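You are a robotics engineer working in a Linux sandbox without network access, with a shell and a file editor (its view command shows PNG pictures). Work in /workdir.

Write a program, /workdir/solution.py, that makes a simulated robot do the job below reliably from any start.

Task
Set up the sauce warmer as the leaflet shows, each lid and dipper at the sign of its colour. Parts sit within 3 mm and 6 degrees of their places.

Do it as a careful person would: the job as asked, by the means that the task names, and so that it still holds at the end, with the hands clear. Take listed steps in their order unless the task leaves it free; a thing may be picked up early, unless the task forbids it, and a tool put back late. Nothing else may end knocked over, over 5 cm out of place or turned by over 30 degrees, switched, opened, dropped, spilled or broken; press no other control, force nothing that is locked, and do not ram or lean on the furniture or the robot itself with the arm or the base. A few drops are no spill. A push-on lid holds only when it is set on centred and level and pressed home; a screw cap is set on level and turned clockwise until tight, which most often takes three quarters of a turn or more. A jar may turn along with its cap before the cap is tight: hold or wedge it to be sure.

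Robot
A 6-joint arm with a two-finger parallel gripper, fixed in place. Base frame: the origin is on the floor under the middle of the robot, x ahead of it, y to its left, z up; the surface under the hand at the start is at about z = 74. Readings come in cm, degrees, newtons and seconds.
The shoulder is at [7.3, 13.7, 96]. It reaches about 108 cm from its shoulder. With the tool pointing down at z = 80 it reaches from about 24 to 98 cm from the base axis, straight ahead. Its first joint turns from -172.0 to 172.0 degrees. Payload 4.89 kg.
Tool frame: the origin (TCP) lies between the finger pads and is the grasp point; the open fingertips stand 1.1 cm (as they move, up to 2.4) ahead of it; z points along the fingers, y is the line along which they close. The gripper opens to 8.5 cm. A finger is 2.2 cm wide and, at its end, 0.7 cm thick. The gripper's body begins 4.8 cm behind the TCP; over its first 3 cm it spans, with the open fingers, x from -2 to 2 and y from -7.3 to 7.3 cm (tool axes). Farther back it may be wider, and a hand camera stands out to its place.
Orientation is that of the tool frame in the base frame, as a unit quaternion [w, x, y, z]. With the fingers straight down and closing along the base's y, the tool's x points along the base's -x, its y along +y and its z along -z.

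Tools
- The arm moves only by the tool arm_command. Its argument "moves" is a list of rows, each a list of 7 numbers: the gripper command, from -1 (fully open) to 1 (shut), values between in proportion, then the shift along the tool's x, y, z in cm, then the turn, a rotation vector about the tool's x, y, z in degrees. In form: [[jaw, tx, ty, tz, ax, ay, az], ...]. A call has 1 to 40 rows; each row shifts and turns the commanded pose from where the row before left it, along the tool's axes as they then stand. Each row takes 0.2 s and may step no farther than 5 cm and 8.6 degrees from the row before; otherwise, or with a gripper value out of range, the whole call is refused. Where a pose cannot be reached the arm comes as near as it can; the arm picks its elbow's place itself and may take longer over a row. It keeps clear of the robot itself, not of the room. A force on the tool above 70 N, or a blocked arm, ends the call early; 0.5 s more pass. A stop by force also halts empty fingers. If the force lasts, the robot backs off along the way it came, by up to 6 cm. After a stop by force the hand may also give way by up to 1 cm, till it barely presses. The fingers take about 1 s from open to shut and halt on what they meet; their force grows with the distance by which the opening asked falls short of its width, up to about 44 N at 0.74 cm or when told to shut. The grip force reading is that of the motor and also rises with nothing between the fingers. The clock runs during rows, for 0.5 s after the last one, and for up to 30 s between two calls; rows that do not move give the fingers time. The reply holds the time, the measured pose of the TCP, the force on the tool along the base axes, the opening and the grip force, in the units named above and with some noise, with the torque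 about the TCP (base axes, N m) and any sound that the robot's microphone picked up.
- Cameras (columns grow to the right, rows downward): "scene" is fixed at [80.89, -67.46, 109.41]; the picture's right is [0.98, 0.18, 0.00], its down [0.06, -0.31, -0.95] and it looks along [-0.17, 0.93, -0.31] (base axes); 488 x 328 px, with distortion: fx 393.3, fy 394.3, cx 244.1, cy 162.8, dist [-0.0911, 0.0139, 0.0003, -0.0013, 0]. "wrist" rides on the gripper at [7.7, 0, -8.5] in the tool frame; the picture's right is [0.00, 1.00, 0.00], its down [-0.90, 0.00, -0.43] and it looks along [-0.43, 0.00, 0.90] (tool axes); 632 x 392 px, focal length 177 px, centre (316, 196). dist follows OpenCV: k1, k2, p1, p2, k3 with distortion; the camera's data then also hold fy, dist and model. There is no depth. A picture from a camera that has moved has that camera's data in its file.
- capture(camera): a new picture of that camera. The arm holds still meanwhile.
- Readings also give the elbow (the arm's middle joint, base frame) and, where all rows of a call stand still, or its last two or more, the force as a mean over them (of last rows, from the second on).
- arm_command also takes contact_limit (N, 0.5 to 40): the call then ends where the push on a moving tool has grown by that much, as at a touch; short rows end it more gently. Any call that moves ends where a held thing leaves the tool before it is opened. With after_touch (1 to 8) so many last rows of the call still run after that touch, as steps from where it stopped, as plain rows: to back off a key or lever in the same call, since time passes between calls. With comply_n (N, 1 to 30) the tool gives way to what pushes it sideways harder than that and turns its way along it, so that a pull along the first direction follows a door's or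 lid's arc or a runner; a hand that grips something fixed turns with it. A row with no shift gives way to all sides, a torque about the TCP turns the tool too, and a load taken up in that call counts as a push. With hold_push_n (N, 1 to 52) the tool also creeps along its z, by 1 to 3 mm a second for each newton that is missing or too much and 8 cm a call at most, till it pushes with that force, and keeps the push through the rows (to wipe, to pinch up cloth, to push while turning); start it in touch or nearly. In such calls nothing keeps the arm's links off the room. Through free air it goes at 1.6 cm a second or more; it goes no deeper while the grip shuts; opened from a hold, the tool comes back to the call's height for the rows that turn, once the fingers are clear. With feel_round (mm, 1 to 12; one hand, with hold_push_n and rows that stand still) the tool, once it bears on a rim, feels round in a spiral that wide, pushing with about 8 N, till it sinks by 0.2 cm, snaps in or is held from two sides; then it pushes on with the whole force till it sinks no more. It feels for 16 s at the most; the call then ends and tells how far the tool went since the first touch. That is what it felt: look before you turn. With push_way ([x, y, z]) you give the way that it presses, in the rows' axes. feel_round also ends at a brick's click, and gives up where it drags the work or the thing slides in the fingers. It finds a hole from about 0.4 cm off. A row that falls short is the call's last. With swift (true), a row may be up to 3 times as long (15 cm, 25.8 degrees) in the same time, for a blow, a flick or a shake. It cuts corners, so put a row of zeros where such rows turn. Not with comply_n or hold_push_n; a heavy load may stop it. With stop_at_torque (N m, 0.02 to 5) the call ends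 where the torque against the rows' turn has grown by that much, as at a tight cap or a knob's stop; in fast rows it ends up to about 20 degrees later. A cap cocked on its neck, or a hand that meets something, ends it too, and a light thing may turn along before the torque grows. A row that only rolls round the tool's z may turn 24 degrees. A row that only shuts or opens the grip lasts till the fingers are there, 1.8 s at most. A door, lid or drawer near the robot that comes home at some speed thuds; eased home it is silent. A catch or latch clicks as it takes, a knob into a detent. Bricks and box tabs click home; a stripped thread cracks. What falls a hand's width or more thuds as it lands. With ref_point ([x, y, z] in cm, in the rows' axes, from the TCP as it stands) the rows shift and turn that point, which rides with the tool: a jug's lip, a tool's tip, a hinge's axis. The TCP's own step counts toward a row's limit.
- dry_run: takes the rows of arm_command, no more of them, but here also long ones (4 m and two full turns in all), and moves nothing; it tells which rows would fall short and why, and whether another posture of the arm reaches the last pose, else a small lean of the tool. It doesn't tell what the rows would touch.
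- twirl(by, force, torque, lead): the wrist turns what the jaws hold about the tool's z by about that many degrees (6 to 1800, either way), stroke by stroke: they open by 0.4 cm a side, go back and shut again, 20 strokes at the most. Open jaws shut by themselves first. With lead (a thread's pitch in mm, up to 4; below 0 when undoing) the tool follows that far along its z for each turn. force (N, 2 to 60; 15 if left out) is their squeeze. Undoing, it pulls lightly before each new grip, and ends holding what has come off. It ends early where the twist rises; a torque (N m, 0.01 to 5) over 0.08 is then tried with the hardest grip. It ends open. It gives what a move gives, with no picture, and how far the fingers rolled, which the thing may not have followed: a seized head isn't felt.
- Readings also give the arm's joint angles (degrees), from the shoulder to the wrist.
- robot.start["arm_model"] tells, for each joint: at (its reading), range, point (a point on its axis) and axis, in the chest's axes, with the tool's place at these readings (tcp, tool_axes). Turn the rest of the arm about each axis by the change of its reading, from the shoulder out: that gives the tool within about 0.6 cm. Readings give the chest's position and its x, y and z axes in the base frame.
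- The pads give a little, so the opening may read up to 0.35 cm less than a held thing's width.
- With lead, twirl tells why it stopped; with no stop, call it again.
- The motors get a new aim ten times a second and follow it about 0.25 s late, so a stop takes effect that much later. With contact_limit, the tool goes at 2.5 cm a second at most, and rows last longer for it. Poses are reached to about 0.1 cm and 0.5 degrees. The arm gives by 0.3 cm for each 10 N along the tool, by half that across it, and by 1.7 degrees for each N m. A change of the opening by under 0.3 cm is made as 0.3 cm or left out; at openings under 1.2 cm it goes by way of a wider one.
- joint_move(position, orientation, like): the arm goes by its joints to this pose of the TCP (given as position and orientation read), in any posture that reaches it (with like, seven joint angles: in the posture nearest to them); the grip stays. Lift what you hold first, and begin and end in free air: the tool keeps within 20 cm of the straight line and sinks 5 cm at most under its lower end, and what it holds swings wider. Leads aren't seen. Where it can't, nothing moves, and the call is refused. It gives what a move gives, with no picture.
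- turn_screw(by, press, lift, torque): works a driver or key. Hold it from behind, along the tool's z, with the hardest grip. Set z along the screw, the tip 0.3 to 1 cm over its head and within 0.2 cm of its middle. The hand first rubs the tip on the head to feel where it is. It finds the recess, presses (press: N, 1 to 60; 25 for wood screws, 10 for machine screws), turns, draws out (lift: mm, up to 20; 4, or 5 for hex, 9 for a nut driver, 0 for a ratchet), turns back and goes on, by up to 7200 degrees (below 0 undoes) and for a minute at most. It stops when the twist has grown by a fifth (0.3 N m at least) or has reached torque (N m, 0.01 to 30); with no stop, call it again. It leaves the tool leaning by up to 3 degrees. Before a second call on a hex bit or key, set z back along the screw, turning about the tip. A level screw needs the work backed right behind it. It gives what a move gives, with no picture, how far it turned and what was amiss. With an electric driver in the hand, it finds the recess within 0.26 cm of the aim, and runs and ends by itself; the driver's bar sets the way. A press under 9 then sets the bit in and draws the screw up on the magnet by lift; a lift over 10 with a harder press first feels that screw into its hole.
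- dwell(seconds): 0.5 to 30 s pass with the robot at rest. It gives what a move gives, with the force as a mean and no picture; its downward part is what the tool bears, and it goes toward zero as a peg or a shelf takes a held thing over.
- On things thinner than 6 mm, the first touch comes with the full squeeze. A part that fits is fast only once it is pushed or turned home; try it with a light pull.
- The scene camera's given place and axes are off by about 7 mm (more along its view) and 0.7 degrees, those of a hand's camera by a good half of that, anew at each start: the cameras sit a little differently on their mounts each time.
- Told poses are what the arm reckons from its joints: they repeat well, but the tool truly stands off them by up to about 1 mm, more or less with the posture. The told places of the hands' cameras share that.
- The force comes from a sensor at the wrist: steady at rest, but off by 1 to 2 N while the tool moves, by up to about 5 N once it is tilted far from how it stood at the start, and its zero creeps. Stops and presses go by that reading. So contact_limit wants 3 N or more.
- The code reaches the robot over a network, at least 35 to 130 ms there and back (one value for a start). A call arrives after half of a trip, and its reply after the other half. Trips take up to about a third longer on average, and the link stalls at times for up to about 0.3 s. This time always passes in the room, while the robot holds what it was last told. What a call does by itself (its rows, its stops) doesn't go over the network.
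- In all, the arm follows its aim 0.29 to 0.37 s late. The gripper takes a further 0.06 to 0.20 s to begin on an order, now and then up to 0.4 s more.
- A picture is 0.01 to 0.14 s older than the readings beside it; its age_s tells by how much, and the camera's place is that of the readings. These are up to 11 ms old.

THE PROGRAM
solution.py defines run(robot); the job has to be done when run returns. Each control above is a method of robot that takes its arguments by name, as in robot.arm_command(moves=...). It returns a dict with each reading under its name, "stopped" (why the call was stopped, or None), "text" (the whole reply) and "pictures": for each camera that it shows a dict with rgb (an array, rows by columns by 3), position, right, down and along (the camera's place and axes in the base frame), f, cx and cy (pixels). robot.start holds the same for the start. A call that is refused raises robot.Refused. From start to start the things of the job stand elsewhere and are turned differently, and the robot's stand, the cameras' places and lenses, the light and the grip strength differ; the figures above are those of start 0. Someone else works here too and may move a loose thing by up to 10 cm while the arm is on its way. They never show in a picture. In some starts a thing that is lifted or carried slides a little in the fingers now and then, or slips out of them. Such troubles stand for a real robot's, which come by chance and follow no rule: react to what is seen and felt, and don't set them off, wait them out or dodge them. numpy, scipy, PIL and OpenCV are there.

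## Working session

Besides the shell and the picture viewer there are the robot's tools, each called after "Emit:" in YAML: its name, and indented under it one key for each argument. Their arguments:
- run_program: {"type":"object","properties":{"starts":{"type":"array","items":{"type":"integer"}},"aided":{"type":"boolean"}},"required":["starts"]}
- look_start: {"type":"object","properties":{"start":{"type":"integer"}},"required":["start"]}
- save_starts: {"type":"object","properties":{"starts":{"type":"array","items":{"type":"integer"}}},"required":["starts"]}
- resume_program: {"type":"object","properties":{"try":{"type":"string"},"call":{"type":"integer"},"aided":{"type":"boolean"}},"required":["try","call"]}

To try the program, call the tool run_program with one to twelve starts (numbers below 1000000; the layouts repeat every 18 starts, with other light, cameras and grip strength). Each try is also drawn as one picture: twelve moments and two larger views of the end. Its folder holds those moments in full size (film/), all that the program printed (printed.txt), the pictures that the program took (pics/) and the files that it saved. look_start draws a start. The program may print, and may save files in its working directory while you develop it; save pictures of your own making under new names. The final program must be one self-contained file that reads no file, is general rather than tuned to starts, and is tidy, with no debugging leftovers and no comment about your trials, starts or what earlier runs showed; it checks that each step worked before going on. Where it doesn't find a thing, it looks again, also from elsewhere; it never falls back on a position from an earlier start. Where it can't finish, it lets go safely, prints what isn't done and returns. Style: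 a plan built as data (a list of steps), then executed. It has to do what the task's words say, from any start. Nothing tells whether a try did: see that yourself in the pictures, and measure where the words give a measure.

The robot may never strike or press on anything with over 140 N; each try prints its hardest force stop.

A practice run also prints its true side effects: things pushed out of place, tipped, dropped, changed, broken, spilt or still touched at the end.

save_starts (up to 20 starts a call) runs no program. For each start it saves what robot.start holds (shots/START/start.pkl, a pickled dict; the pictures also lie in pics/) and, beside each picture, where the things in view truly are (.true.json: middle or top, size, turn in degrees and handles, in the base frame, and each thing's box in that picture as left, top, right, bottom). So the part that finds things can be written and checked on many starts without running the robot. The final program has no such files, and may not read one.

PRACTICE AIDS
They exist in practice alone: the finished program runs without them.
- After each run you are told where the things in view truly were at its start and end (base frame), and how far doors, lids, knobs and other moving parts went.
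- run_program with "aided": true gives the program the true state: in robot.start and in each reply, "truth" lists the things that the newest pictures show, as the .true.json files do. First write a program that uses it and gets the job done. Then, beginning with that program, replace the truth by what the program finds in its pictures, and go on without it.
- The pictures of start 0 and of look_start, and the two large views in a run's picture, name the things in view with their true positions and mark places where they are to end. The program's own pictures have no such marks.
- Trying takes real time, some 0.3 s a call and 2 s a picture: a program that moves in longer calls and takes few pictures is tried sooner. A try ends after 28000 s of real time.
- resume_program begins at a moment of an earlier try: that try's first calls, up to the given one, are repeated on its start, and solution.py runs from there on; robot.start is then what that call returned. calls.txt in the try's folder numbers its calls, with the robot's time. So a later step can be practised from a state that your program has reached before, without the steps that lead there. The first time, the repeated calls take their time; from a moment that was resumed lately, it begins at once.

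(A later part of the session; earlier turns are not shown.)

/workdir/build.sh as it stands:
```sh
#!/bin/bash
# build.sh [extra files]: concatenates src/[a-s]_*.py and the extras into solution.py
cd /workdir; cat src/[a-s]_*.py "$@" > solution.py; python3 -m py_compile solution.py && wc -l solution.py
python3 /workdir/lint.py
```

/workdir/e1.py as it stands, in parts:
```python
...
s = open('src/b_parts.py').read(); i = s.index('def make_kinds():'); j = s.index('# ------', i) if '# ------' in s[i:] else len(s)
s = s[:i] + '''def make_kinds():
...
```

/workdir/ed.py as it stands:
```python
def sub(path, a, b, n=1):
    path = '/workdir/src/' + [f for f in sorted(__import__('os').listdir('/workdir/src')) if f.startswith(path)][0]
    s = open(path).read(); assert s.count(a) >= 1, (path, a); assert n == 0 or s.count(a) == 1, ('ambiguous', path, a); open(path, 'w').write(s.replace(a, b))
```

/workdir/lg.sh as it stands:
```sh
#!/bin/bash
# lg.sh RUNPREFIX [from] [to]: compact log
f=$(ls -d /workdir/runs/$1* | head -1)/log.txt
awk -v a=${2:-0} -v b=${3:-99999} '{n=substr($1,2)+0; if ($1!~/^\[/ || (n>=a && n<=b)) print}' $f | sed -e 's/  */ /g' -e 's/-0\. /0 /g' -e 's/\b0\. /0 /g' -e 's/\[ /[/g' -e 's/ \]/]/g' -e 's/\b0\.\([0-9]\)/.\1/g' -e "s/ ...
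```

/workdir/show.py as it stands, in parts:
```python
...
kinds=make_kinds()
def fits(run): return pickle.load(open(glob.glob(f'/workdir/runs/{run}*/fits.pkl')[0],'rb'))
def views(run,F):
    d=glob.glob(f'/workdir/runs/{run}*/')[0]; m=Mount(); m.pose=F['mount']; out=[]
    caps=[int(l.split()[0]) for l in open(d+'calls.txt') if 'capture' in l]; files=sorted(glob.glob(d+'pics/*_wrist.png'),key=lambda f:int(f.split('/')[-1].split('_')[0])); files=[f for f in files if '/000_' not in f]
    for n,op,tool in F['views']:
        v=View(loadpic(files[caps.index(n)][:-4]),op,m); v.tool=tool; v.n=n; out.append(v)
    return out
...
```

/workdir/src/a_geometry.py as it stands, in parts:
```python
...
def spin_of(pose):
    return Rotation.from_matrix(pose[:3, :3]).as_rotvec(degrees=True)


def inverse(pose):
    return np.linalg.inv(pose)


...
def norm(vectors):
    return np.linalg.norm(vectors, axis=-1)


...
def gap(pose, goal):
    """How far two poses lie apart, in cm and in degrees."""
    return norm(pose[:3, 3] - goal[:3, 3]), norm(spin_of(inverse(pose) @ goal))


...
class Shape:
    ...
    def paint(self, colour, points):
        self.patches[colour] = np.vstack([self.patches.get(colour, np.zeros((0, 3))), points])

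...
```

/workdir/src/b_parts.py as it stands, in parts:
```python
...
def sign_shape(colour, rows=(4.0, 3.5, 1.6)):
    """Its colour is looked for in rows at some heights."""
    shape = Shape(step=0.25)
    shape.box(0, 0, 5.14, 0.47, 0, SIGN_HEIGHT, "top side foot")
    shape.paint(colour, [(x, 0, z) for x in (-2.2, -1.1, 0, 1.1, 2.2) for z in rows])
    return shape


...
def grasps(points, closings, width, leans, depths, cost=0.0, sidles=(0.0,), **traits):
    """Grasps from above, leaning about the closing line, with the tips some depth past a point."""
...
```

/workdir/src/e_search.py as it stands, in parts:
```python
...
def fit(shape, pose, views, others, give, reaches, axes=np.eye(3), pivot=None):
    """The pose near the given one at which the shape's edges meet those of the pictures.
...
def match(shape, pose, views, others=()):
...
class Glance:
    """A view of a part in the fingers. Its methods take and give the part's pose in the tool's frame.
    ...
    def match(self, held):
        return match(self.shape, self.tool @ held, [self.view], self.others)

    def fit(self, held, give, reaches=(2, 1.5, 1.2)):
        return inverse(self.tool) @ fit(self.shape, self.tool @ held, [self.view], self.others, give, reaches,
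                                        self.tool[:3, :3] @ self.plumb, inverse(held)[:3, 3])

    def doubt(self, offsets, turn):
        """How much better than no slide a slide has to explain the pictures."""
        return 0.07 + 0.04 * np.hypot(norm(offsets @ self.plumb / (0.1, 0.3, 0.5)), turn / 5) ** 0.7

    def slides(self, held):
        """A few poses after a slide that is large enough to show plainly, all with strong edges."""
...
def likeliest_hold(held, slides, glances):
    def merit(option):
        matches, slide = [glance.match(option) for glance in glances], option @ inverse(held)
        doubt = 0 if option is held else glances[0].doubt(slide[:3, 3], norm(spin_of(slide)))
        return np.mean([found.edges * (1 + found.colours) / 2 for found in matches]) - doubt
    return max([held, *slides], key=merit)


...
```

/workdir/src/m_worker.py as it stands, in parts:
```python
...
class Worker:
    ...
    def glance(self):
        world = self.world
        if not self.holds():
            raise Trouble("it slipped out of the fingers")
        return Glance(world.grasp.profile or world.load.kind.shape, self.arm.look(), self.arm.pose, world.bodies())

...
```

View /workdir/v/a.png

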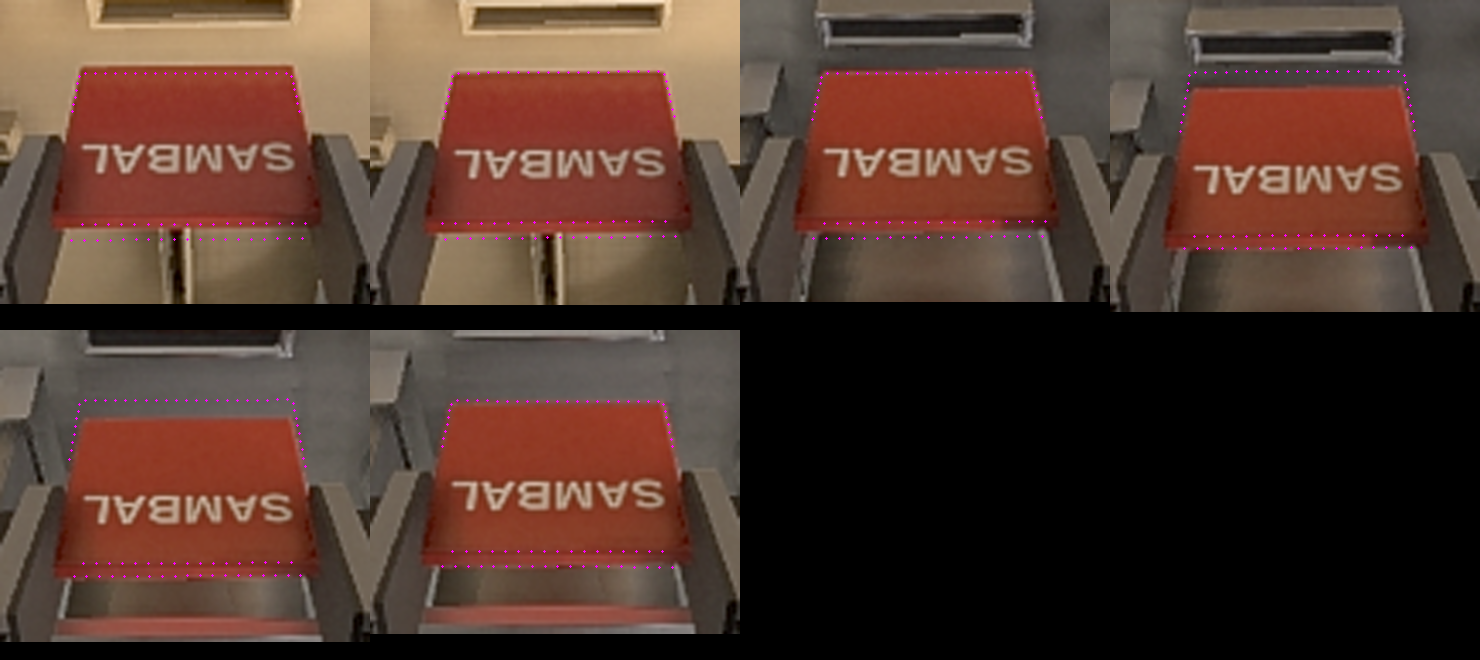

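```bash
cd /workdir; cat show.py | head -30; cat > t42.py <<'E'
from show import *
run=sys.argv[1]; A=[F for F in fits(run) if F['tag']=='hold']
for k,F in enumerate(A):
    if F['views'][-1][0] in map(int,sys.argv[2:]):
        v=views(run,F)[-1]; held=inverse(A[k-1]['views'][-1][2])@A[k-1]['pose']; K=kinds[F['kind']]; sh=K.grasps[0].profile or K.shape
        g=Glance(sh,v,v.tool,[(kinds[n].shape,p) for n,p in F['others']]); v.carried=[]
        def tell(t,o):
            m=g.match(o); s=o@inverse(held); print(t,s[:3,3],spin_of(s).round(1),f'e{m.edges:.2f} c{m.colours:.2f} doubt {g.doubt(s[:3,3],norm(spin_of(s))):.2f}')
        tell('held',held); tell('chosen',inverse(v.tool)@F['pose']); tell('refit',g.fit(held,(0.05,0.05,0.1,1,1.5,1)))
        for o in g.slides(held): tell('slide',o)
E
python3 t42.py 037_start27 457 461 467
```

```text
# show.py RUN idx...|tag=.. : overlays of the logged fits
from dev import *
kinds=make_kinds()
def fits(run): return pickle.load(open(glob.glob(f'/workdir/runs/{run}*/fits.pkl')[0],'rb'))
def views(run,F):
    d=glob.glob(f'/workdir/runs/{run}*/')[0]; m=Mount(); m.pose=F['mount']; out=[]
    caps=[int(l.split()[0]) for l in open(d+'calls.txt') if 'capture' in l]; files=sorted(glob.glob(d+'pics/*_wrist.png'),key=lambda f:int(f.split('/')[-1].split('_')[0])); files=[f for f in files if '/000_' not in f]
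    for n,op,tool in F['views']:
        v=View(loadpic(files[caps.index(n)][:-4]),op,m); v.tool=tool; v.n=n; out.append(v)
    return out
def others(F): return [(kinds[n].shape,p) for n,p in F['others']]+[(kinds[n].stand,p) for n,p in F['stands']]
if __name__=='__main__':
    run=sys.argv[1]; A=fits(run); ims=[]
    for a in sys.argv[2:]:
        n,_,kind=a.partition(':')
        for F in [F for F in A if F['views'][-1][0]==int(n) and (kind in F['kind'])][:1]:
            v=views(run,F)[-1]; im=overlay(v,[(kinds[F['kind']].shape,F['pose'])],pad=25,size=(500,400)); cv2.putText(im,f"{n} {F['tag']} {F['kind']}",(3,14),0,.5,(0,255,255),1); ims.append(im)
    grid(ims,min(3,len(ims)))
held [ 0.  0. -0.] [ 0. -0. -0.] e0.68 c1.00 doubt 0.07
chosen [ 0. -0. -0.] [ 0. -0.  0.] e0.68 c1.00 doubt 0.07
refit [0.02 0.02 0.03] [-0.2  0.2 -0.4] e0.78 c1.00 doubt 0.08
slide [ 0.44 -0.    1.44] [-0.1  6.6  0.5] e0.45 c0.00 doubt 0.17
slide [-0.06 -0.03  0.02] [ 0.3 13.   0.1] e0.64 c0.00 doubt 0.15
slide [0.37 0.01 1.37] [-0.3  0.5  0.2] e0.47 c0.00 doubt 0.16
held [ 0.  0. -0.] [ 0. -0. -0.] e0.54 c1.00 doubt 0.07
chosen [ 0.01 -0.    0.07] [-0.1  6.9  0.2] e0.57 c1.00 doubt 0.12
refit [0.04 0.01 0.07] [-0.1  0.3 -0.3] e0.79 c1.00 doubt 0.09
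slide [-0.09 -0.02  0.14] [ 0.2 12.6  0.3] e0.67 c0.00 doubt 0.15
slide [ 0.22 -0.    1.48] [ 0.2  8.7 -0.1] e0.42 c0.00 doubt 0.17
slide [0.45 0.   1.33] [-0.1 -0.8 -0.3] e0.47 c0.00 doubt 0.16
held [0. 0. 0.] [-0. -0. -0.] e0.39 c0.17 doubt 0.07
chosen [-0.05  0.    0.04] [-0.2 -6.3  0.2] e0.69 c1.00 doubt 0.12
refit [-0.03  0.   -0.02] [-0.2 -0.7  0.2] e0.48 c1.00 doubt 0.09
slide [-0.02 -0.02 -0.07] [ 0.1 -6.8  0.2] e0.69 c1.00 doubt 0.12
slide [-0.47 -0.01 -0.8 ] [  0.  -23.9   0.1] e0.62 c0.59 doubt 0.20
slide [ 0.57 -0.01  1.34] [ 0.1 12.8  0.6] e0.42 c0.00 doubt 0.18
slide [-0.5  -0.01 -0.82] [ 0.8  6.9 -0.2] e0.57 c1.00 doubt 0.16
```

```bash
cd /workdir; cat > /tmp/e.py <<'E'
from ed import sub
sub('e_', '''def likeliest_hold(held, slides, glances):
    def merit(option):
        matches, slide = [glance.match(option) for glance in glances], option @ inverse(held)
        doubt = 0 if option is held else glances[0].doubt(slide[:3, 3], norm(spin_of(slide)))
        return np.mean([found.edges * (1 + found.colours) / 2 for found in matches]) - doubt
    return max([held, *slides], key=merit)
''', '''def likeliest_hold(held, slides, glances):
    """Of a part's pose in the hand, give or take a pixel, and some after slides, the one best borne out."""
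    def merit(options):
        return np.mean([found.edges * (1 + found.colours) / 2 for found in map(Glance.match, glances, options)])

    def merit_of_slide(slid):
        slide = slid @ inverse(held)
        return merit([slid] * len(glances)) - glances[0].doubt(slide[:3, 3], norm(spin_of(slide)))
    still = merit([glance.fit(held, (0.02, 0.02, 0.04, 0.3, 0.4, 0.3), [1.2]) for glance in glances])
    return max([slid for slid in slides if merit_of_slide(slid) > still], key=merit_of_slide, default=held)
''')
sub('e_', "return 0.07 + 0.04 * np.hypot(", "return 0.03 + 0.04 * np.hypot(")
sub('e_', "-1.2:1.51:0.07]", "-1.2:2.31:0.07]")
sub('b_', "shape.paint(colour, [(x, 0, z) for x in (-2.2, -1.1, 0, 1.1, 2.2) for z in rows])", "shape.paint(colour, [(x, 0, z) for x in (-2.2, -1.1, 0, 1.1, 2.2) for z in rows])")
sub('b_', "sign_shape(colour, [0.35])", "sign_shape(colour, [0.15])")
E
python3 /tmp/e.py; cat > t43.py <<'E'
# replay of all non-fresh single-view hold checks: how often a slide is proposed, old log vs new code
from show import *
for run in sys.argv[1:]:
    A=[F for F in fits(run) if F['tag']=='hold']; n=0; t=time.time()
    for k,F in enumerate(A):
        if k==0 or A[k-1]['step']!=F['step'] or F['kind']=='plate' or F['views'][-1][0]-A[k-1]['views'][-1][0]>14: continue
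        v=views(run,F)[-1]; held=inverse(A[k-1]['views'][-1][2])@A[k-1]['pose']; K=kinds[F['kind']]; sh=K.grasps[0].profile or K.shape
        g=Glance(sh,v,v.tool,[(kinds[n_].shape,p) for n_,p in F['others']]); new=likeliest_hold(held,g.slides(held),[g]); old=inverse(v.tool)@F['pose']; n+=1
        if new is not held or gap(old,held)[0]>1e-4:
            f=lambda o:f"{(o@inverse(held))[:3,3]} {spin_of(o@inverse(held))[1]:.1f} e{g.match(o).edges:.2f} c{g.match(o).colours:.1f}"
            print(run[-2:],v.n,F['kind'],'OLD',f(old),'NEW',f(new) if new is not held else '-',f'| held e{g.match(held).edges:.2f} c{g.match(held).colours:.1f}')
    print(run,n,'checks',f'{(time.time()-t)/n:.1f}s each')
E
(python3 t43.py 037_start27 037_start20 > /tmp/a.txt 2>&1 & python3 t43.py 037_start34 037_start35 > /tmp/b.txt 2>&1; wait); cat /tmp/a.txt /tmp/b.txt
```

```text
27 332 yellow dipper OLD [-0.2  -0.04  0.1 ] -0.3 e0.78 c1.0 NEW [-0.2  -0.04  0.1 ] -0.3 e0.78 c1.0 | held e0.20 c1.0
27 399 red dipper OLD [0. 0. 0.] 0.0 e0.53 c1.0 NEW [ 0.01 -0.01 -0.46] 0.8 e0.63 c1.0 | held e0.53 c1.0
27 461 red sign OLD [ 0.01 -0.    0.07] 6.9 e0.57 c0.0 NEW - | held e0.54 c1.0
27 467 red sign OLD [-0.05  0.    0.04] -6.3 e0.69 c1.0 NEW [-0.02 -0.02 -0.07] -6.8 e0.69 c1.0 | held e0.39 c0.0
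037_start27 46 checks 0.3s each
20 136 panel OLD [ 0.  0. -0.] 0.0 e0.23 c1.0 NEW [ 0.06 -0.   -0.24] -3.3 e0.33 c1.0 | held e0.23 c1.0
20 251 yellow lid OLD [ 0.12 -0.03  0.05] -0.4 e0.59 c1.0 NEW - | held e0.35 c1.0
20 291 red lid OLD [ 0.13 -0.   -0.03] 0.6 e0.62 c1.0 NEW [-0.12 -0.01 -0.11] 12.2 e0.42 c1.0 | held e0.29 c1.0
20 310 yellow dipper OLD [-0.    0.04  0.05] -0.1 e0.70 c1.0 NEW [-0.    0.04  0.05] -0.1 e0.70 c1.0 | held e0.37 c1.0
20 330 green dipper OLD [ 0.    0.05 -0.19] 2.5 e0.69 c1.0 NEW [ 0.    0.05 -0.19] 2.5 e0.69 c1.0 | held e0.41 c1.0
20 381 yellow sign OLD [ 0.   -0.01  0.01] 2.4 e0.71 c1.0 NEW [ 0.   -0.    0.01] 2.4 e0.70 c1.0 | held e0.46 c1.0
037_start20 45 checks 0.4s each
34 98 candle OLD [0.18 0.02 0.08] -3.9 e0.74 c1.0 NEW [0.18 0.02 0.08] -3.9 e0.74 c1.0 | held e0.62 c1.0
34 422 yellow dipper OLD [-0.06  0.02  1.31] -0.4 e0.56 c1.0 NEW [-0.06  0.02  1.31] -0.4 e0.56 c1.0 | held e0.25 c1.0
34 441 yellow dipper OLD [ 0.   -0.02 -0.65] 0.9 e0.58 c1.0 NEW [-0.   -0.01  0.3 ] -0.1 e0.61 c1.0 | held e0.50 c1.0
34 452 yellow dipper OLD [ 0. -0.  0.] 0.0 e0.50 c1.0 NEW [0.   0.01 0.13] 1.0 e0.58 c1.0 | held e0.50 c1.0
34 456 yellow dipper OLD [-0.  0.  0.] 0.0 e0.45 c1.0 NEW [0.   0.02 0.12] 1.1 e0.53 c1.0 | held e0.45 c1.0
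34 460 yellow dipper OLD [0.   0.01 0.32] 0.3 e0.54 c1.0 NEW [-0.04  0.01  0.9 ] -1.7 e0.55 c1.0 | held e0.38 c1.0
34 466 yellow dipper OLD [ 0.   -0.01 -0.03] 0.4 e0.54 c1.0 NEW [-0.01 -0.01 -0.29] 0.7 e0.52 c1.0 | held e0.37 c1.0
34 472 yellow dipper OLD [0.01 0.01 0.52] -1.9 e0.55 c1.0 NEW [0.01 0.01 0.44] -2.1 e0.55 c1.0 | held e0.42 c1.0
34 514 green dipper OLD [ 0.   -0.02  0.24] 1.9 e0.63 c1.0 NEW - | held e0.55 c1.0
34 518 green dipper OLD [0.   0.02 0.01] -1.8 e0.63 c1.0 NEW - | held e0.52 c1.0
34 539 red dipper OLD [ 0.06 -0.03  0.48] 0.6 e0.60 c1.0 NEW - | held e0.36 c1.0
34 544 red dipper OLD [-0.  0.  0.] 0.0 e0.58 c1.0 NEW [-0.06 -0.01 -0.48] 1.2 e0.67 c1.0 | held e0.58 c1.0
037_start34 48 checks 0.4s each
35 320 yellow dipper OLD [0.06 0.   0.18] -0.1 e0.41 c1.0 NEW [0.06 0.   0.18] -0.1 e0.41 c1.0 | held e0.06 c1.0
35 367 green dipper OLD [0.   0.04 0.24] 0.3 e0.52 c1.0 NEW [-0.19  0.02  1.39] 0.5 e0.55 c1.0 | held e0.36 c1.0
35 389 red dipper OLD [0.   0.02 0.34] 2.5 e0.58 c1.0 NEW [0.06 0.02 0.47] -0.2 e0.60 c1.0 | held e0.42 c1.0
35 432 green sign OLD [0.   0.02 0.01] 2.8 e0.69 c1.0 NEW - | held e0.53 c1.0
35 461 red sign OLD [0.   0.01 0.01] 2.1 e0.68 c1.0 NEW [ 0.02 -0.01  0.09] 1.5 e0.71 c1.0 | held e0.34 c1.0
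037_start35 43 checks 0.4s each
```

```bash
cd /workdir; ./build.sh src/x_debug.py; rm -rf runs/036_*; du -sh runs; df -h . | tail -1
```

```text
2099 solution.py
long lines: []
1.7G	runs
/dev/vda        252G  3.3G   78G   5% /
```

Emit:
run_program:
  starts: [22,23,25,26,29,30,31,33]
  aided: true

```text
start 22: the program ran to its end; ended at 814 s after 431 calls; force stops 0; side effects: none; picture: runs/038_start22/film.png
truly, at the start (base frame, cm): warmer base middle [59.9, 23.3, 77.0], turned -44.0 degrees; warming candle middle [57.6, -6.4, 76.1], turned 130.0 degrees; sauce pot middle [19.6, 37.5, 77.6], turned -44.0 degrees; yellow knob lid middle [83.2, -8.4, 76.6], turned -44.0 degrees; yellow dipper middle [85.6, 11.4, 82.0], turned -133.0 degrees; yellow dhal sign middle [67.5, -10.6, 77.2], turned -44.0 degrees; warming candle middle [36.4, 19.8, 76.1], turned -24.0 degrees; sauce pot middle [27.6, 45.7, 77.6], turned -44.0 degrees; green knob lid middle [90.9, 5.7, 76.6], turned 55.0 degrees; green dipper middle [75.8, -4.4, 82.0], turned -165.0 degrees; green chutney sign middle [71.3, -6.6, 77.2], turned -44.0 degrees; warming candle middle [46.9, 18.1, 76.1], turned -141.0 degrees; sauce pot middle [36.9, 56.9, 77.6], turned 76.0 degrees; red knob lid middle [78.1, -22.4, 76.4], turned 149.0 degrees; red dipper middle [79.4, 4.1, 82.0], turned -65.0 degrees; red sambal sign middle [61.0, -4.3, 77.2], turned -44.0 degrees
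truly, at the end (base frame, cm): warmer base middle [59.9, 23.3, 77.0], turned -44.0 degrees; warming candle middle [59.3, 22.5, 77.9], turned 159.0 degrees; sauce pot middle [59.3, 22.6, 83.0], turned -87.0 degrees; yellow knob lid middle [52.8, 28.9, 86.6], turned -14.0 degrees; yellow dipper middle [58.0, 34.3, 83.8], turned -44.0 degrees; yellow dhal sign middle [48.0, 24.0, 79.0], turned -44.0 degrees; warming candle middle [52.7, 28.8, 77.9], turned -23.0 degrees; sauce pot middle [65.6, 16.3, 83.0], turned -71.0 degrees; green knob lid middle [59.3, 22.6, 86.6], turned 70.0 degrees; green dipper middle [64.5, 28.1, 83.8], turned -45.0 degrees; green chutney sign middle [54.5, 17.7, 79.0], turned -44.0 degrees; warming candle middle [65.7, 16.2, 77.9], turned -110.0 degrees; sauce pot middle [52.8, 28.9, 83.0], turned 63.0 degrees; red knob lid middle [65.6, 16.3, 86.6], turned 179.0 degrees; red dipper middle [71.0, 21.7, 83.8], turned -44.0 degrees; red sambal sign middle [60.9, 11.4, 79.0], turned -44.0 degrees
the warmer is set up

start 23: the program ran to its end; ended at 818 s after 438 calls; force stops 0; side effects: none; picture: runs/038_start23/film.png
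truly, at the start (base frame, cm): warmer base middle [57.4, 21.2, 77.0], turned -46.0 degrees; warming candle middle [58.0, 1.1, 76.1], turned 6.0 degrees; sauce pot middle [10.2, 39.1, 77.2], turned 64.0 degrees; yellow knob lid middle [77.7, -14.3, 76.6], turned -112.0 degrees; yellow dipper middle [84.5, 8.2, 82.0], turned 47.0 degrees; yellow dhal sign middle [64.1, -12.8, 77.2], turned -46.0 degrees; warming candle middle [42.5, 16.5, 76.1], turned -145.0 degrees; sauce pot middle [26.1, 41.9, 77.6], turned 131.0 degrees; green knob lid middle [93.4, -3.8, 76.6], turned 12.0 degrees; green dipper middle [72.4, -4.7, 82.0], turned -46.0 degrees; green chutney sign middle [68.0, -9.0, 77.2], turned -46.0 degrees; warming candle middle [30.4, 13.8, 75.8], turned 105.0 degrees; sauce pot middle [30.4, 54.4, 77.6], turned 127.0 degrees; red knob lid middle [67.9, -22.5, 76.6], turned 174.0 degrees; red dipper middle [79.6, -0.6, 82.0], turned -34.0 degrees; red sambal sign middle [57.8, -6.4, 77.2], turned -46.0 degrees
truly, at the end (base frame, cm): warmer base middle [57.4, 21.2, 77.0], turned -46.0 degrees; warming candle middle [56.7, 20.5, 77.9], turned 20.0 degrees; sauce pot middle [63.0, 14.1, 83.0], turned 12.0 degrees; yellow knob lid middle [50.4, 26.9, 86.6], turned -67.0 degrees; yellow dipper middle [55.8, 32.2, 83.8], turned -45.0 degrees; yellow dhal sign middle [45.6, 22.3, 79.0], turned 134.0 degrees; warming candle middle [50.5, 27.0, 77.9], turned -130.0 degrees; sauce pot middle [56.6, 20.5, 83.0], turned 85.0 degrees; green knob lid middle [56.6, 20.5, 86.6], turned 41.0 degrees; green dipper middle [62.2, 25.9, 83.8], turned -46.0 degrees; green chutney sign middle [51.9, 15.8, 79.0], turned -46.0 degrees; sauce pot middle [50.5, 26.9, 83.0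], turned 104.0 degrees; red knob lid middle [63.0, 14.2, 86.6], turned -156.0 degrees; red dipper middle [68.4, 19.4, 83.8], turned -46.0 degrees; red sambal sign middle [58.2, 9.3, 79.0], turned -46.0 degrees; end panel middle [66.5, 10.5, 81.4], turned -46.0 degrees
the warmer is set up

start 25: the program ran to its end; ended at 935 s after 385 calls; force stops 0; side effects: none; picture: runs/038_start25/film.png
truly, at the start (base frame, cm): warmer base middle [56.3, 14.3, 77.0], turned -46.0 degrees; warming candle middle [34.0, 9.6, 76.1], turned 17.0 degrees; sauce pot middle [14.2, 30.5, 77.6], turned -70.0 degrees; yellow knob lid middle [81.9, -17.7, 76.6], turned 86.0 degrees; yellow dipper middle [83.3, -3.8, 82.0], turned -91.0 degrees; yellow dhal sign middle [62.7, -19.8, 77.2], turned -46.0 degrees; warming candle middle [38.4, -0.5, 76.1], turned -129.0 degrees; sauce pot middle [21.7, 40.8, 77.6], turned 22.0 degrees; green knob lid middle [94.0, -8.1, 76.3], turned -61.0 degrees; green dipper middle [68.6, -9.0, 82.0], turned -79.0 degrees; green chutney sign middle [66.7, -16.0, 77.2], turned -46.0 degrees; warming candle middle [49.1, -7.5, 76.1], turned 70.0 degrees; sauce pot middle [29.3, 51.8, 77.2], turned 163.0 degrees; red knob lid middle [69.0, -32.6, 76.6], turned -140.0 degrees; red dipper middle [74.1, -3.8, 82.0], turned -136.0 degrees; red sambal sign middle [56.5, -13.3, 77.2], turned -46.0 degrees
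truly, at the end (base frame, cm): warmer base middle [56.3, 14.3, 77.0], turned -46.0 degrees; warming candle middle [42.4, 4.9, 76.1], turned -29.0 degrees; sauce pot middle [14.2, 30.5, 77.6], turned -70.0 degrees; yellow knob lid middle [81.9, -17.7, 76.6], turned 86.0 degrees; yellow dipper middle [83.3, -3.8, 82.0], turned -91.0 degrees; yellow dhal sign middle [62.7, -19.8, 77.2], turned -46.0 degrees; warming candle middle [49.4, 20.0, 77.9], turned -99.0 degrees; sauce pot middle [21.7, 40.8, 77.6], turned 22.0 degrees; green knob lid middle [94.0, -8.1, 76.3], turned -61.0 degrees; green dipper middle [68.6, -9.0, 82.0], turned -79.0 degrees; green chutney sign middle [66.7, -16.0, 77.2], turned -46.0 degrees; warming candle middle [55.7, 13.6, 77.9], turned 123.0 degrees; sauce pot middle [29.3, 51.8, 77.2], turned 163.0 degrees; red knob lid middle [69.0, -32.6, 76.6], turned -140.0 degrees; red dipper middle [74.1, -3.8, 82.0], turned -136.0 degrees; red sambal sign middle [56.5, -13.3, 77.2], turned -46.0 degrees
middle candle: the arm was stopped on its way: stopped in row 9: the held thing left the tool; the commanded pose is now the measured one
middle candle: the arm was stopped on its way: stopped in row 7: the held thing left the tool; the commanded pose is now the measured one
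middle candle: not where it was: candle
middle candle: the arm was stopped on its way: stopped in row 10: the held thing left the tool; the commanded pose is now the measured one
middle candle: not where it was: candle
middle candle: not where it was: candle
middle candle: not where it was: candle
not done: middle candle, right candle, left panel, right panel, top plate, left pot, middle pot, right pot, yellow lid, green lid, red lid, yellow dipper, green dipper, red dipper, yellow sign, green sign, red sign

start 26: the program ran to its end; ended at 818 s after 430 calls; force stops 0; side effects: none; picture: runs/038_start26/film.png
truly, at the start (base frame, cm): warmer base middle [50.8, 26.3, 77.0], turned -45.0 degrees; warming candle middle [48.5, 6.2, 76.1], turned -160.0 degrees; sauce pot middle [10.5, 40.7, 77.6], turned -45.0 degrees; yellow knob lid middle [78.4, -10.1, 76.3], turned 175.0 degrees; yellow dipper middle [76.4, 11.0, 82.0], turned -45.0 degrees; yellow dhal sign middle [58.2, -7.5, 77.2], turned -45.0 degrees; warming candle middle [44.8, 12.9, 76.1], turned -80.0 degrees; sauce pot middle [19.3, 51.1, 77.6], turned -44.0 degrees; green knob lid middle [89.5, 5.1, 76.3], turned -63.0 degrees; green dipper middle [66.3, 0.8, 82.0], turned -45.0 degrees; green chutney sign middle [62.0, -3.6, 77.2], turned -45.0 degrees; warming candle middle [37.8, 21.1, 76.1], turned -49.0 degrees; sauce pot middle [25.2, 58.9, 77.6], turned -48.0 degrees; red knob lid middle [66.4, -16.8, 76.6], turned -122.0 degrees; red dipper middle [71.4, 5.9, 82.0], turned -45.0 degrees; red sambal sign middle [51.7, -1.2, 77.2], turned -45.0 degrees
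truly, at the end (base frame, cm): warmer base middle [50.8, 26.3, 77.0], turned -45.0 degrees; sauce pot middle [43.8, 31.8, 83.0], turned -74.0 degrees; yellow knob lid middle [43.8, 31.9, 86.6], turned -141.0 degrees; yellow dipper middle [49.1, 37.4, 83.8], turned -45.0 degrees; yellow dhal sign middle [38.9, 27.1, 79.0], turned -45.0 degrees; warming candle middle [50.1, 25.6, 77.9], turned -65.0 degrees; sauce pot middle [50.1, 25.7, 83.0], turned -54.0 degrees; green knob lid middle [50.1, 25.7, 86.6], turned -48.0 degrees; green dipper middle [55.5, 31.0, 83.8], turned -45.0 degrees; green chutney sign middle [45.4, 20.8, 79.0], turned -44.0 degrees; warming candle middle [56.5, 19.3, 77.9], turned -18.0 degrees; sauce pot middle [56.5, 19.4, 83.0], turned -97.0 degrees; red knob lid middle [56.5, 19.4, 86.6], turned -92.0 degrees; red dipper middle [61.7, 24.7, 83.8], turned -45.0 degrees; red sambal sign middle [51.7, 14.5, 79.0], turned -44.0 degrees; end panel middle [60.1, 15.8, 81.4], turned -45.0 degrees
the warmer is set up

start 29: the program ran to its end; ended at 1159 s after 502 calls; force stops 0; side effects: none; picture: runs/038_start29/film.png
truly, at the start (base frame, cm): warmer base middle [58.5, 18.6, 77.0], turned -44.0 degrees; warming candle middle [34.1, 16.6, 76.1], turned 169.0 degrees; sauce pot middle [18.1, 32.8, 77.6], turned -44.0 degrees; yellow knob lid middle [81.7, -13.1, 76.6], turned -44.0 degrees; yellow dipper middle [84.2, 3.4, 82.0], turned -44.0 degrees; yellow dhal sign middle [66.0, -15.3, 77.2], turned -44.0 degrees; warming candle middle [38.7, 10.9, 76.1], turned 34.0 degrees; sauce pot middle [27.8, 42.2, 77.6], turned 10.0 degrees; green knob lid middle [92.4, -1.5, 76.6], turned 125.0 degrees;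 green dipper middle [74.1, -6.9, 82.0], turned -44.0 degrees; green chutney sign middle [69.8, -11.3, 77.2], turned -44.0 degrees; warming candle middle [53.5, -11.1, 75.7], turned -42.0 degrees; sauce pot middle [32.7, 57.0, 77.3], turned -76.0 degrees; red knob lid middle [77.6, -26.0, 76.4], turned -69.0 degrees; red dipper middle [79.0, -0.9, 82.0], turned 54.0 degrees; red sambal sign middle [59.6, -9.0, 77.2], turned -44.0 degrees
truly, at the end (base frame, cm): warmer base middle [58.5, 18.6, 77.0], turned -44.0 degrees; warming candle middle [57.8, 17.9, 77.9], turned 168.0 degrees; sauce pot middle [51.3, 24.2, 83.0], turned -64.0 degrees; yellow knob lid middle [51.4, 24.1, 86.6], turned -14.0 degrees; yellow dipper middle [56.5, 29.5, 83.8], turned -45.0 degrees; yellow dhal sign middle [66.0, -15.3, 77.2], turned -44.0 degrees; warming candle middle [51.4, 24.2, 77.9], turned 48.0 degrees; sauce pot middle [57.9, 17.9, 83.0], turned -27.0 degrees; green knob lid middle [57.8, 17.9, 86.6], turned 140.0 degrees; green dipper middle [70.2, 28.1, 75.3], turned -147.0 degrees; green chutney sign middle [69.8, -11.3, 77.2], turned -44.0 degrees; warming candle middle [64.3, 11.5, 77.9], turned 3.0 degrees; sauce pot middle [64.2, 11.5, 83.0], turned -132.0 degrees; red knob lid middle [64.2, 11.6, 86.6], turned -37.0 degrees; red dipper middle [79.0, -0.9, 82.0], turned 54.0 degrees; red sambal sign middle [59.6, -9.0, 77.2], turned -44.0 degrees
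green dipper: no grasp is clear
green dipper: no grasp is clear
green dipper: no grasp is clear
green dipper: no grasp is clear
green dipper: no grasp is clear
green dipper: no grasp is clear
green dipper: no grasp is clear
green dipper: no grasp is clear
green dipper: no grasp is clear
not done: green dipper, red dipper, yellow sign, green sign, red sign

start 30: the program ran to its end; ended at 988 s after 519 calls; force stops 0; side effects: none; picture: runs/038_start30/film.png
truly, at the start (base frame, cm): warmer base middle [57.3, 34.9, 77.0], turned -44.0 degrees; warming candle middle [33.5, 23.5, 75.7], turned -166.0 degrees; sauce pot middle [15.9, 48.5, 77.6], turned 70.0 degrees; yellow knob lid middle [80.5, 3.2, 76.6], turned -44.0 degrees; yellow dipper middle [81.2, 22.7, 82.0], turned 58.0 degrees; yellow dhal sign middle [64.8, 1.1, 77.2], turned -44.0 degrees; warming candle middle [36.8, 33.2, 76.1], turned 112.0 degrees; sauce pot middle [24.9, 57.3, 77.6], turned -44.0 degrees; green knob lid middle [90.4, 9.1, 76.6], turned -49.0 degrees; green dipper middle [72.9, 9.4, 82.0], turned -44.0 degrees; green chutney sign middle [68.6, 5.0, 77.2], turned -44.0 degrees; warming candle middle [50.3, 9.4, 76.1], turned 43.0 degrees; sauce pot middle [33.0, 67.3, 77.6], turned 62.0 degrees; red knob lid middle [71.4, -7.9, 76.6], turned -99.0 degrees; red dipper middle [77.9, 14.6, 82.0], turned -44.0 degrees; red sambal sign middle [58.3, 7.4, 77.2], turned -44.0 degrees
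truly, at the end (base frame, cm): warmer base middle [57.3, 34.9, 77.0], turned -44.0 degrees; sauce pot middle [63.1, 28.0, 83.0], turned 28.0 degrees; yellow knob lid middle [50.1, 40.5, 86.6], turned 1.0 degrees; yellow dipper middle [55.3, 45.9, 83.8], turned -45.0 degrees; yellow dhal sign middle [45.4, 35.6, 79.0], turned -44.0 degrees; warming candle middle [56.6, 34.2, 77.9], turned 97.0 degrees; sauce pot middle [56.6, 34.2, 83.0], turned -85.0 degrees; green knob lid middle [56.6, 34.2, 86.6], turned -19.0 degrees; green dipper middle [61.8, 39.7, 83.8], turned -44.0 degrees; green chutney sign middle [51.9, 29.3, 79.0], turned -45.0 degrees; warming candle middle [50.2, 40.4, 77.9], turned 73.0 degrees; sauce pot middle [50.1, 40.4, 83.0], turned 38.0 degrees; red knob lid middle [63.1, 28.0, 86.6], turned -69.0 degrees; red dipper middle [68.3, 33.2, 83.8], turned -45.0 degrees; red sambal sign middle [58.3, 23.1, 79.0], turned -44.0 degrees; end panel middle [46.5, 43.9, 81.4], turned -44.0 degrees
left pot: the fingers did not close on it as they should
the warmer is set up

start 31: the program ran to its end; ended at 830 s after 444 calls; force stops 0; side effects: none; picture: runs/038_start31/film.png
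truly, at the start (base frame, cm): warmer base middle [59.4, 19.1, 77.0], turned -45.0 degrees; warming candle middle [36.6, 15.0, 76.1], turned 172.0 degrees; sauce pot middle [14.5, 34.4, 77.6], turned 98.0 degrees; yellow knob lid middle [82.2, -12.9, 76.6], turned -45.0 degrees; yellow dipper middle [87.2, 3.7, 82.0], turned -157.0 degrees; yellow dhal sign middle [66.5, -14.8, 77.2], turned -45.0 degrees; warming candle middle [61.9, -18.7, 75.7], turned -63.0 degrees; sauce pot middle [21.8, 43.1, 77.6], turned 136.0 degrees; green knob lid middle [94.5, -7.3, 76.6], turned 173.0 degrees; green dipper middle [74.7, -6.6, 82.0], turned -45.0 degrees; green chutney sign middle [70.4, -11.0, 77.2], turned -45.0 degrees; warming candle middle [42.1, 5.8, 76.1], turned 33.0 degrees; sauce pot middle [33.4, 53.0, 77.6], turned -61.0 degrees; red knob lid middle [74.1, -21.1, 76.6], turned -45.0 degrees; red dipper middle [79.4, 2.9, 82.0], turned 125.0 degrees; red sambal sign middle [60.1, -8.5, 77.2], turned -45.0 degrees
truly, at the end (base frame, cm): warmer base middle [59.4, 19.1, 77.0], turned -45.0 degrees; warming candle middle [58.6, 18.5, 77.9], turned 173.0 degrees; sauce pot middle [58.7, 18.2, 83.0], turned 52.0 degrees; yellow knob lid middle [52.4, 24.8, 86.6], turned -15.0 degrees; yellow dipper middle [57.7, 30.2, 83.8], turned -45.0 degrees; yellow dhal sign middle [47.5, 19.9, 79.0], turned 135.0 degrees; warming candle middle [65.1, 12.1, 77.9], turned -19.0 degrees; sauce pot middle [65.1, 11.9, 83.0], turned 89.0 degrees; green knob lid middle [58.7, 18.2, 86.6], turned -172.0 degrees; green dipper middle [64.0, 23.8, 83.8], turned -45.0 degrees; green chutney sign middle [53.8, 13.6, 79.0], turned -45.0 degrees; sauce pot middle [52.4, 24.7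, 83.0], turned -76.0 degrees; red knob lid middle [65.0, 11.9, 86.6], turned -14.0 degrees; red dipper middle [70.5, 17.4, 83.8], turned -45.0 degrees; red sambal sign middle [60.3, 7.2, 79.0], turned -45.0 degrees; end panel middle [48.8, 28.3, 81.4], turned -45.0 degrees
the warmer is set up

start 33: the program ran to its end; ended at 802 s after 432 calls; force stops 0; side effects: none; picture: runs/038_start33/film.png
truly, at the start (base frame, cm): warmer base middle [57.2, 21.7, 77.0], turned -44.0 degrees; warming candle middle [34.4, 14.5, 76.1], turned 137.0 degrees; sauce pot middle [13.0, 38.0, 77.6], turned -94.0 degrees; yellow knob lid middle [80.4, -10.0, 76.6], turned -44.0 degrees; yellow dipper middle [82.8, 6.5, 82.0], turned -44.0 degrees; yellow dhal sign middle [64.6, -12.1, 77.2], turned -44.0 degrees; warming candle middle [35.5, 23.2, 76.1], turned -147.0 degrees; sauce pot middle [20.1, 48.8, 77.3], turned 43.0 degrees; green knob lid middle [91.7, 1.6, 76.6], turned -134.0 degrees; green dipper middle [72.8, -3.8, 82.0], turned -44.0 degrees; green chutney sign middle [68.5, -8.2, 77.2], turned -44.0 degrees; warming candle middle [47.9, 6.6, 76.1], turned -51.0 degrees; sauce pot middle [30.1, 55.6, 77.6], turned 55.0 degrees; red knob lid middle [72.3, -18.3, 76.6], turned -44.0 degrees; red dipper middle [77.8, 1.4, 82.0], turned -44.0 degrees; red sambal sign middle [58.2, -5.8, 77.2], turned -44.0 degrees
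truly, at the end (base frame, cm): warmer base middle [57.2, 21.7, 77.0], turned -44.0 degrees; warming candle middle [50.1, 27.3, 77.9], turned 153.0 degrees; sauce pot middle [49.9, 27.3, 83.0], turned -120.0 degrees; yellow knob lid middle [49.9, 27.3, 86.6], turned 1.0 degrees; yellow dipper middle [55.3, 32.8, 83.8], turned -44.0 degrees; yellow dhal sign middle [45.2, 22.5, 79.0], turned -45.0 degrees; warming candle middle [62.9, 14.7, 77.9], turned -163.0 degrees; sauce pot middle [62.8, 14.8, 83.0], turned -9.0 degrees; green knob lid middle [56.5, 21.0, 86.6], turned -120.0 degrees; green dipper middle [61.7, 26.5, 83.8], turned -44.0 degrees; green chutney sign middle [51.7, 16.1, 79.0], turned -44.0 degrees; warming candle middle [56.5, 21.0, 77.9], turned -37.0 degrees; sauce pot middle [56.5, 21.1, 83.0], turned 14.0 degrees; red knob lid middle [62.9, 14.8, 86.6], turned -15.0 degrees; red dipper middle [68.1, 20.2, 83.8], turned -45.0 degrees; red sambal sign middle [58.1, 9.9, 79.0], turned -44.0 degrees
the warmer is set up
```

```bash
cd /workdir; ./lg.sh 038_start25 50 400 | grep -v "refit\|   search" | head -70
```

```text
[51] board [51.69 9.79 75.26] -46.2 mount [.42 .33 .08] [-.09 .29 .11] base [56.36 14.31 75.26] [0 0 0.]
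[51] left candle: pick at [-1.8 -16.7 1.1] tilt 0 cost 1.1 w4.38 lean 0/0 clr 1.6/.9 hid .0
[59] hold w4.40 e0.75 c1.0 s0.6 [-.15 -.06 -.01] [.4 -1.6 0] | true [.07 -.06 -.21] tilt 0
[62] hold w4.40 e0.40 c1.0 s0.7 [0 0 0.] [0 0 -0.] | true [.18 -.03 -.28] tilt 1
[64] hold w4.40 e0.50 c1.0 s0.7 [0 0 0.] [0 0 0.] | true [.16 -.06 -.25] tilt 1
[68] home True [-.01 -.01 .04] stopped
[71] SITS candle True [-.04 .03 .01] [-.2 -.7 0] | true [.04 -.06 -.26] tilt 0 inbase [-8.89 -1.02 2.9]
[71] middle candle: pick at [10.7 -13.8 1.1] tilt 0 cost 1.1 w4.38 lean 0/0 clr 1.6/.9 hid .0
[79] hold w4.40 e0.87 c1.0 s0.6 [-.06 -.04 -.01] [.2 -1.5 0] | true [.04 -.05 -.3] tilt 1
[81] CMD {} stopped in row 9: the held thing left the tool| []
[81] TROUBLE the arm was stopped on its way: stopped in row 9: the held thing left the tool
[95] search candle 7 ['e0.75 c1.0 s1.3', 'e0.68 c1.0 s1.9'] 1s
[104] search candle 7 ['e0.77 c1.0 s1.0'] 2s
[104] examine candle True e0.77 c1.0 s1.0 [.21 -.05 .24] [-.8 5.4 -.2] | true [-9.08 -.06 1.49] tilt 0
[104] found again candle [1. 3.9 6.9] -> [.1 5.5 1.1] tilt 175
[123] SITS candle True [-.05 .03 .02] [-.5 -2.1 0] | true [.02 -.06 -.27] tilt 0 inbase [-8.89 -1.03 2.9]
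[123] middle candle: pick at [-12.1 -12.9 1.1] tilt 0 cost 1.4 w4.38 lean 0/0 clr 1.6/.9 hid .0
[131] hold w4.31 e0.80 c1.0 s0.6 [.01 -.06 0] [.4 -.9 0] | true [.09 -.05 -.31] tilt 0
[133] CMD {} stopped in row 7: the held thing left the tool| []
[133] TROUBLE the arm was stopped on its way: stopped in row 7: the held thing left the tool
[147] search candle 7 ['e0.77 c1.0 s2.2', 'e0.69 c1.0 s2.0'] 2s
[156] search candle 7 ['e0.69 c0.9 s1.6'] 1s
[156] search candle 10 ['e0.69 c0.9 s1.6'] 7s
[156] examine candle True e0.69 c0.9 s1.6 [-.04 .02 .02] [-.3 .7 0] | true [0 .03 -.25] tilt 90
[156] found again candle [-4. -.8 6.6] -> [4.3 -4. 2.2] tilt 90
[175] SITS candle True [-.01 .03 0] [-.6 -2.9 .1] | true [.05 -.05 -.25] tilt 0 inbase [-8.89 -1.03 2.9]
[175] middle candle: pick at [4.3 -4. 2.2] tilt 90 cost 4.0 w4.38 lean 54/36 clr 1.3/1.0 hid .0
[179] TROUBLE not where it was: candle [4.5 -10.9 6.8]
[200] search candle 7 ['e0.72 c0.9 s1.7'] 1s
[200] search candle 10 ['e0.72 c0.9 s1.7'] 6s
[200] examine candle True e0.72 c0.9 s1.7 [-.04 .01 .03] [.5 -.5 0] | true [-.02 .03 -.22] tilt 90
[200] found again candle [4.3 -4. 2.2] -> [4.3 -4. 2.2] tilt 90
[200] middle candle: pick at [4.3 -4. 2.2] tilt 90 cost 4.5 w4.38 lean 54/36 clr 1.2/1.0 hid .0
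[209] hold w4.37 e0.60 c0.0 s0.6 [-.02 .03 -.01] [.1 0 -.5] | true [-.03 .16 -.34] tilt 90
[214] SLID w4.37 e0.61 c1.0 s0.6 [-.23 .02 -.04] [-.1 -.6 0] | true [.1 -.17 -.3] tilt 1
[226] search candle 7 ['e0.59 c1.0 s1.6'] 1s
[226] search candle 10 ['e0.59 c1.0 s1.6'] 7s
[226] examine candle True e0.55 c1.0 s2.6 [.14 -.05 -.08] [.1 .1 0] | true [.05 -.04 -.25] tilt 0
[226] middle candle: pick at [9. -10.1 1.1] tilt 0 cost 1.2 w4.38 lean 0/0 clr 1.6/.9 hid .0
[234] hold w4.37 e0.78 c1.0 s0.6 [-.13 -.08 -.02] [.2 -1.5 0] | true [.08 -.2 -.16] tilt 1
[236] CMD {} stopped in row 10: the held thing left the tool| []
[236] TROUBLE the arm was stopped on its way: stopped in row 10: the held thing left the tool
[250] search candle 7 ['e0.76 c1.0 s0.8'] 2s
[259] search candle 7 ['e0.58 c1.0 s1.6'] 2s
[259] search candle 10 ['e0.58 c1.0 s1.6'] 7s
[259] examine candle True e0.58 c1.0 s1.6 [.05 .02 -.11] [-3.2 -1. .1] | true [.04 .03 -.29] tilt 0
[259] found again candle [-.1 5.4 5.5] -> [-8.2 -7.3 1.1] tilt 175
[278] SITS candle True [0 .04 0] [-.4 -3.4 .2] | true [.05 -.04 -.24] tilt 0 inbase [-8.89 -1.04 2.9]
[278] middle candle: pick at [-8.2 -7.3 1.1] tilt 175 cost 5.9 w4.38 lean 25/60 clr .9/1.5 hid .0
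[282] TROUBLE not where it was: candle [-11.7 -7.8 8.7]
[303] search candle 7 ['e0.61 c1.0 s1.6'] 2s
[303] search candle 10 ['e0.62 c1.0 s1.6'] 8s
[303] examine candle True e0.62 c1.0 s1.6 [.1 -.08 -.18] [-2.7 1.2 -105.2] | true [.07 .03 -.32] tilt 0
[303] found again candle [-8.2 -7.3 1.1] -> [-8.3 -7.3 1.2] tilt 174
[303] middle candle: pick at [-8.3 -7.3 1.2] tilt 174 cost 6.4 w4.38 lean 25/60 clr .9/2.2 hid .0
[311] hold w4.40 e0.74 c0.6 s0.2 [-.13 0 -.04] [0 -.8 -.1] | true [.1 -.04 -.29] tilt 0
[316] SLID w4.40 e0.63 c0.0 s0.3 [-.24 -.04 -.08] [.3 6.9 0] | true [-.01 .21 -.19] tilt 85
[328] search candle 7 ['e0.66 c1.0 s1.7'] 1s
[328] search candle 10 ['e0.68 c1.0 s1.7'] 7s
[328] examine candle True e0.68 c1.0 s1.7 [-.02 -.42 .2] [-128.2 123.1 1.9] | true [.01 0 -.23] tilt 90
[328] middle candle: pick at [9.4 -9.8 2.2] tilt 90 cost 4.6 w4.38 lean 43/48 clr 1.2/.9 hid .0
[337] hold w4.40 e0.71 c0.0 s0.5 [-.01 .02 .02] [-.1 -.3 -.2] | true [.02 .12 -.28] tilt 90
[342] SLID w4.37 e0.68 c0.2 s0.5 [-.24 .05 .01] [-.6 .4 .5] | true [.09 -.04 -.31] tilt 1
[354] search candle 7 ['e0.63 c1.0 s1.6'] 1s
[354] search candle 10 ['e0.62 c1.0 s1.6'] 5s
[354] examine candle True e0.60 c1.0 s1.6 [.01 -.1 -.06] [172.2 30.1 -5.9] | true [.08 -.01 -.28] tilt 0
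[354] middle candle: pick at [-3. -10.1 1.1] tilt 173 cost 6.4 w4.38 lean 24/60 clr .8/1.1 hid .0
[358] TROUBLE not where it was: candle [-6.4 -10.7 8.7]
[379] search candle 7 ['e0.63 c1.0 s1.6'] 1s
[379] search candle 10 ['e0.63 c1.0 s1.6', 'e0.34 c1.0 s1.0'] 7s
```

```bash
cd /workdir; ./lg.sh 038_start29 300 400 | head -40
```

```text
[300] refit yellow dipper True e0.64 c1.0 s0.3 [.06 -.12 -.02] [.4 -.8 .6]
[300] SITS yellow dipper True [.06 -.12 -.02] [.4 -.8 .6] | true [-.03 -.11 -.11] tilt 0 inbase [-9.05 6.4 8.8]
[300] green dipper: pick at [28.9 -.9 6.9] tilt 0 cost .1 w1.6 lean 0/0 clr 3.0/3.0 hid .1
[308] hold w1.61 e0.55 c1.0 s0.3 [.12 .02 -.02] [0 .6 0] | true [.02 .08 -.16] tilt 1
[313] SLID w1.61 e0.65 c1.0 s0.3 [-.73 0 .9] [0 -3.2 .1] | true [.05 -.22 .76] tilt 0
[315] hold w1.61 e0.55 c1.0 s0.3 [0 0 0.] [0 0 0.] | true [.09 -.21 .77] tilt 3
[320] home True [.07 .08 .19] stopped
[323] refit green dipper False e0.16 c0.0 s0.3 [0 0 0.] [0 0 0.]
[332] search green dipper 20 ['e0.63 c1.0 s1.8', 'e0.45 c1.0 s1.6'] 12s
[332] search green dipper 66 ['e0.64 c1.0 s1.7', 'e0.54 c1.0 s1.6'] 144s
[332] examine green dipper True e0.63 c1.0 s1.8 [1.84 8.4 -8.73] [-118.2 66. 117.] | true [-.01 -.03 .1] tilt 97 inbase [1.8 14.96 .3]
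[332] SITS green dipper False [1.85 8.43 -8.73] [-118.2 66. 117.] | true [-.01 -.03 .1] tilt 97 inbase [1.8 14.96 .3]
[332] TROUBLE no grasp is clear [2.1 13.4 24.6]
[353] search green dipper 20 ['e0.63 c1.0 s1.9'] 8s
[353] search green dipper 66 ['e0.63 c1.0 s2.0', 'e0.50 c1.0 s2.0'] 112s
[353] examine green dipper True e0.63 c1.0 s2.0 [-.04 .02 0] [-.9 -1.1 -.2] | true [-.01 -.02 -.02] tilt 97
[353] found again green dipper [1.8 21.5 0] -> [1.8 21.5 .2] tilt 97
[353] TROUBLE no grasp is clear [3.9 21.8 16.]
[374] search green dipper 20 ['e0.63 c1.0 s2.0'] 8s
[374] search green dipper 66 ['e0.63 c1.0 s2.0', 'e0.49 c1.0 s1.9'] 107s
[374] examine green dipper True e0.63 c1.0 s2.0 [-.03 .06 -.01] [-.7 -.7 1.1] | true [-.01 -.02 0] tilt 97
[374] found again green dipper [1.8 21.5 .2] -> [1.8 21.5 .1] tilt 97
[374] TROUBLE no grasp is clear [4. 21.9 15.9]
[395] search green dipper 20 ['e0.61 c1.0 s1.9'] 7s
[395] search green dipper 66 ['e0.61 c1.0 s1.9', 'e0.49 c1.0 s2.0'] 121s
[395] examine green dipper True e0.61 c1.0 s1.9 [-.08 .01 .02] [-.9 -1.6 -3.] | true [.01 -.07 -.05] tilt 97
[395] found again green dipper [1.8 21.5 .1] -> [1.8 21.5 .2] tilt 96
[395] TROUBLE no grasp is clear [4. 21.9 15.9]
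```

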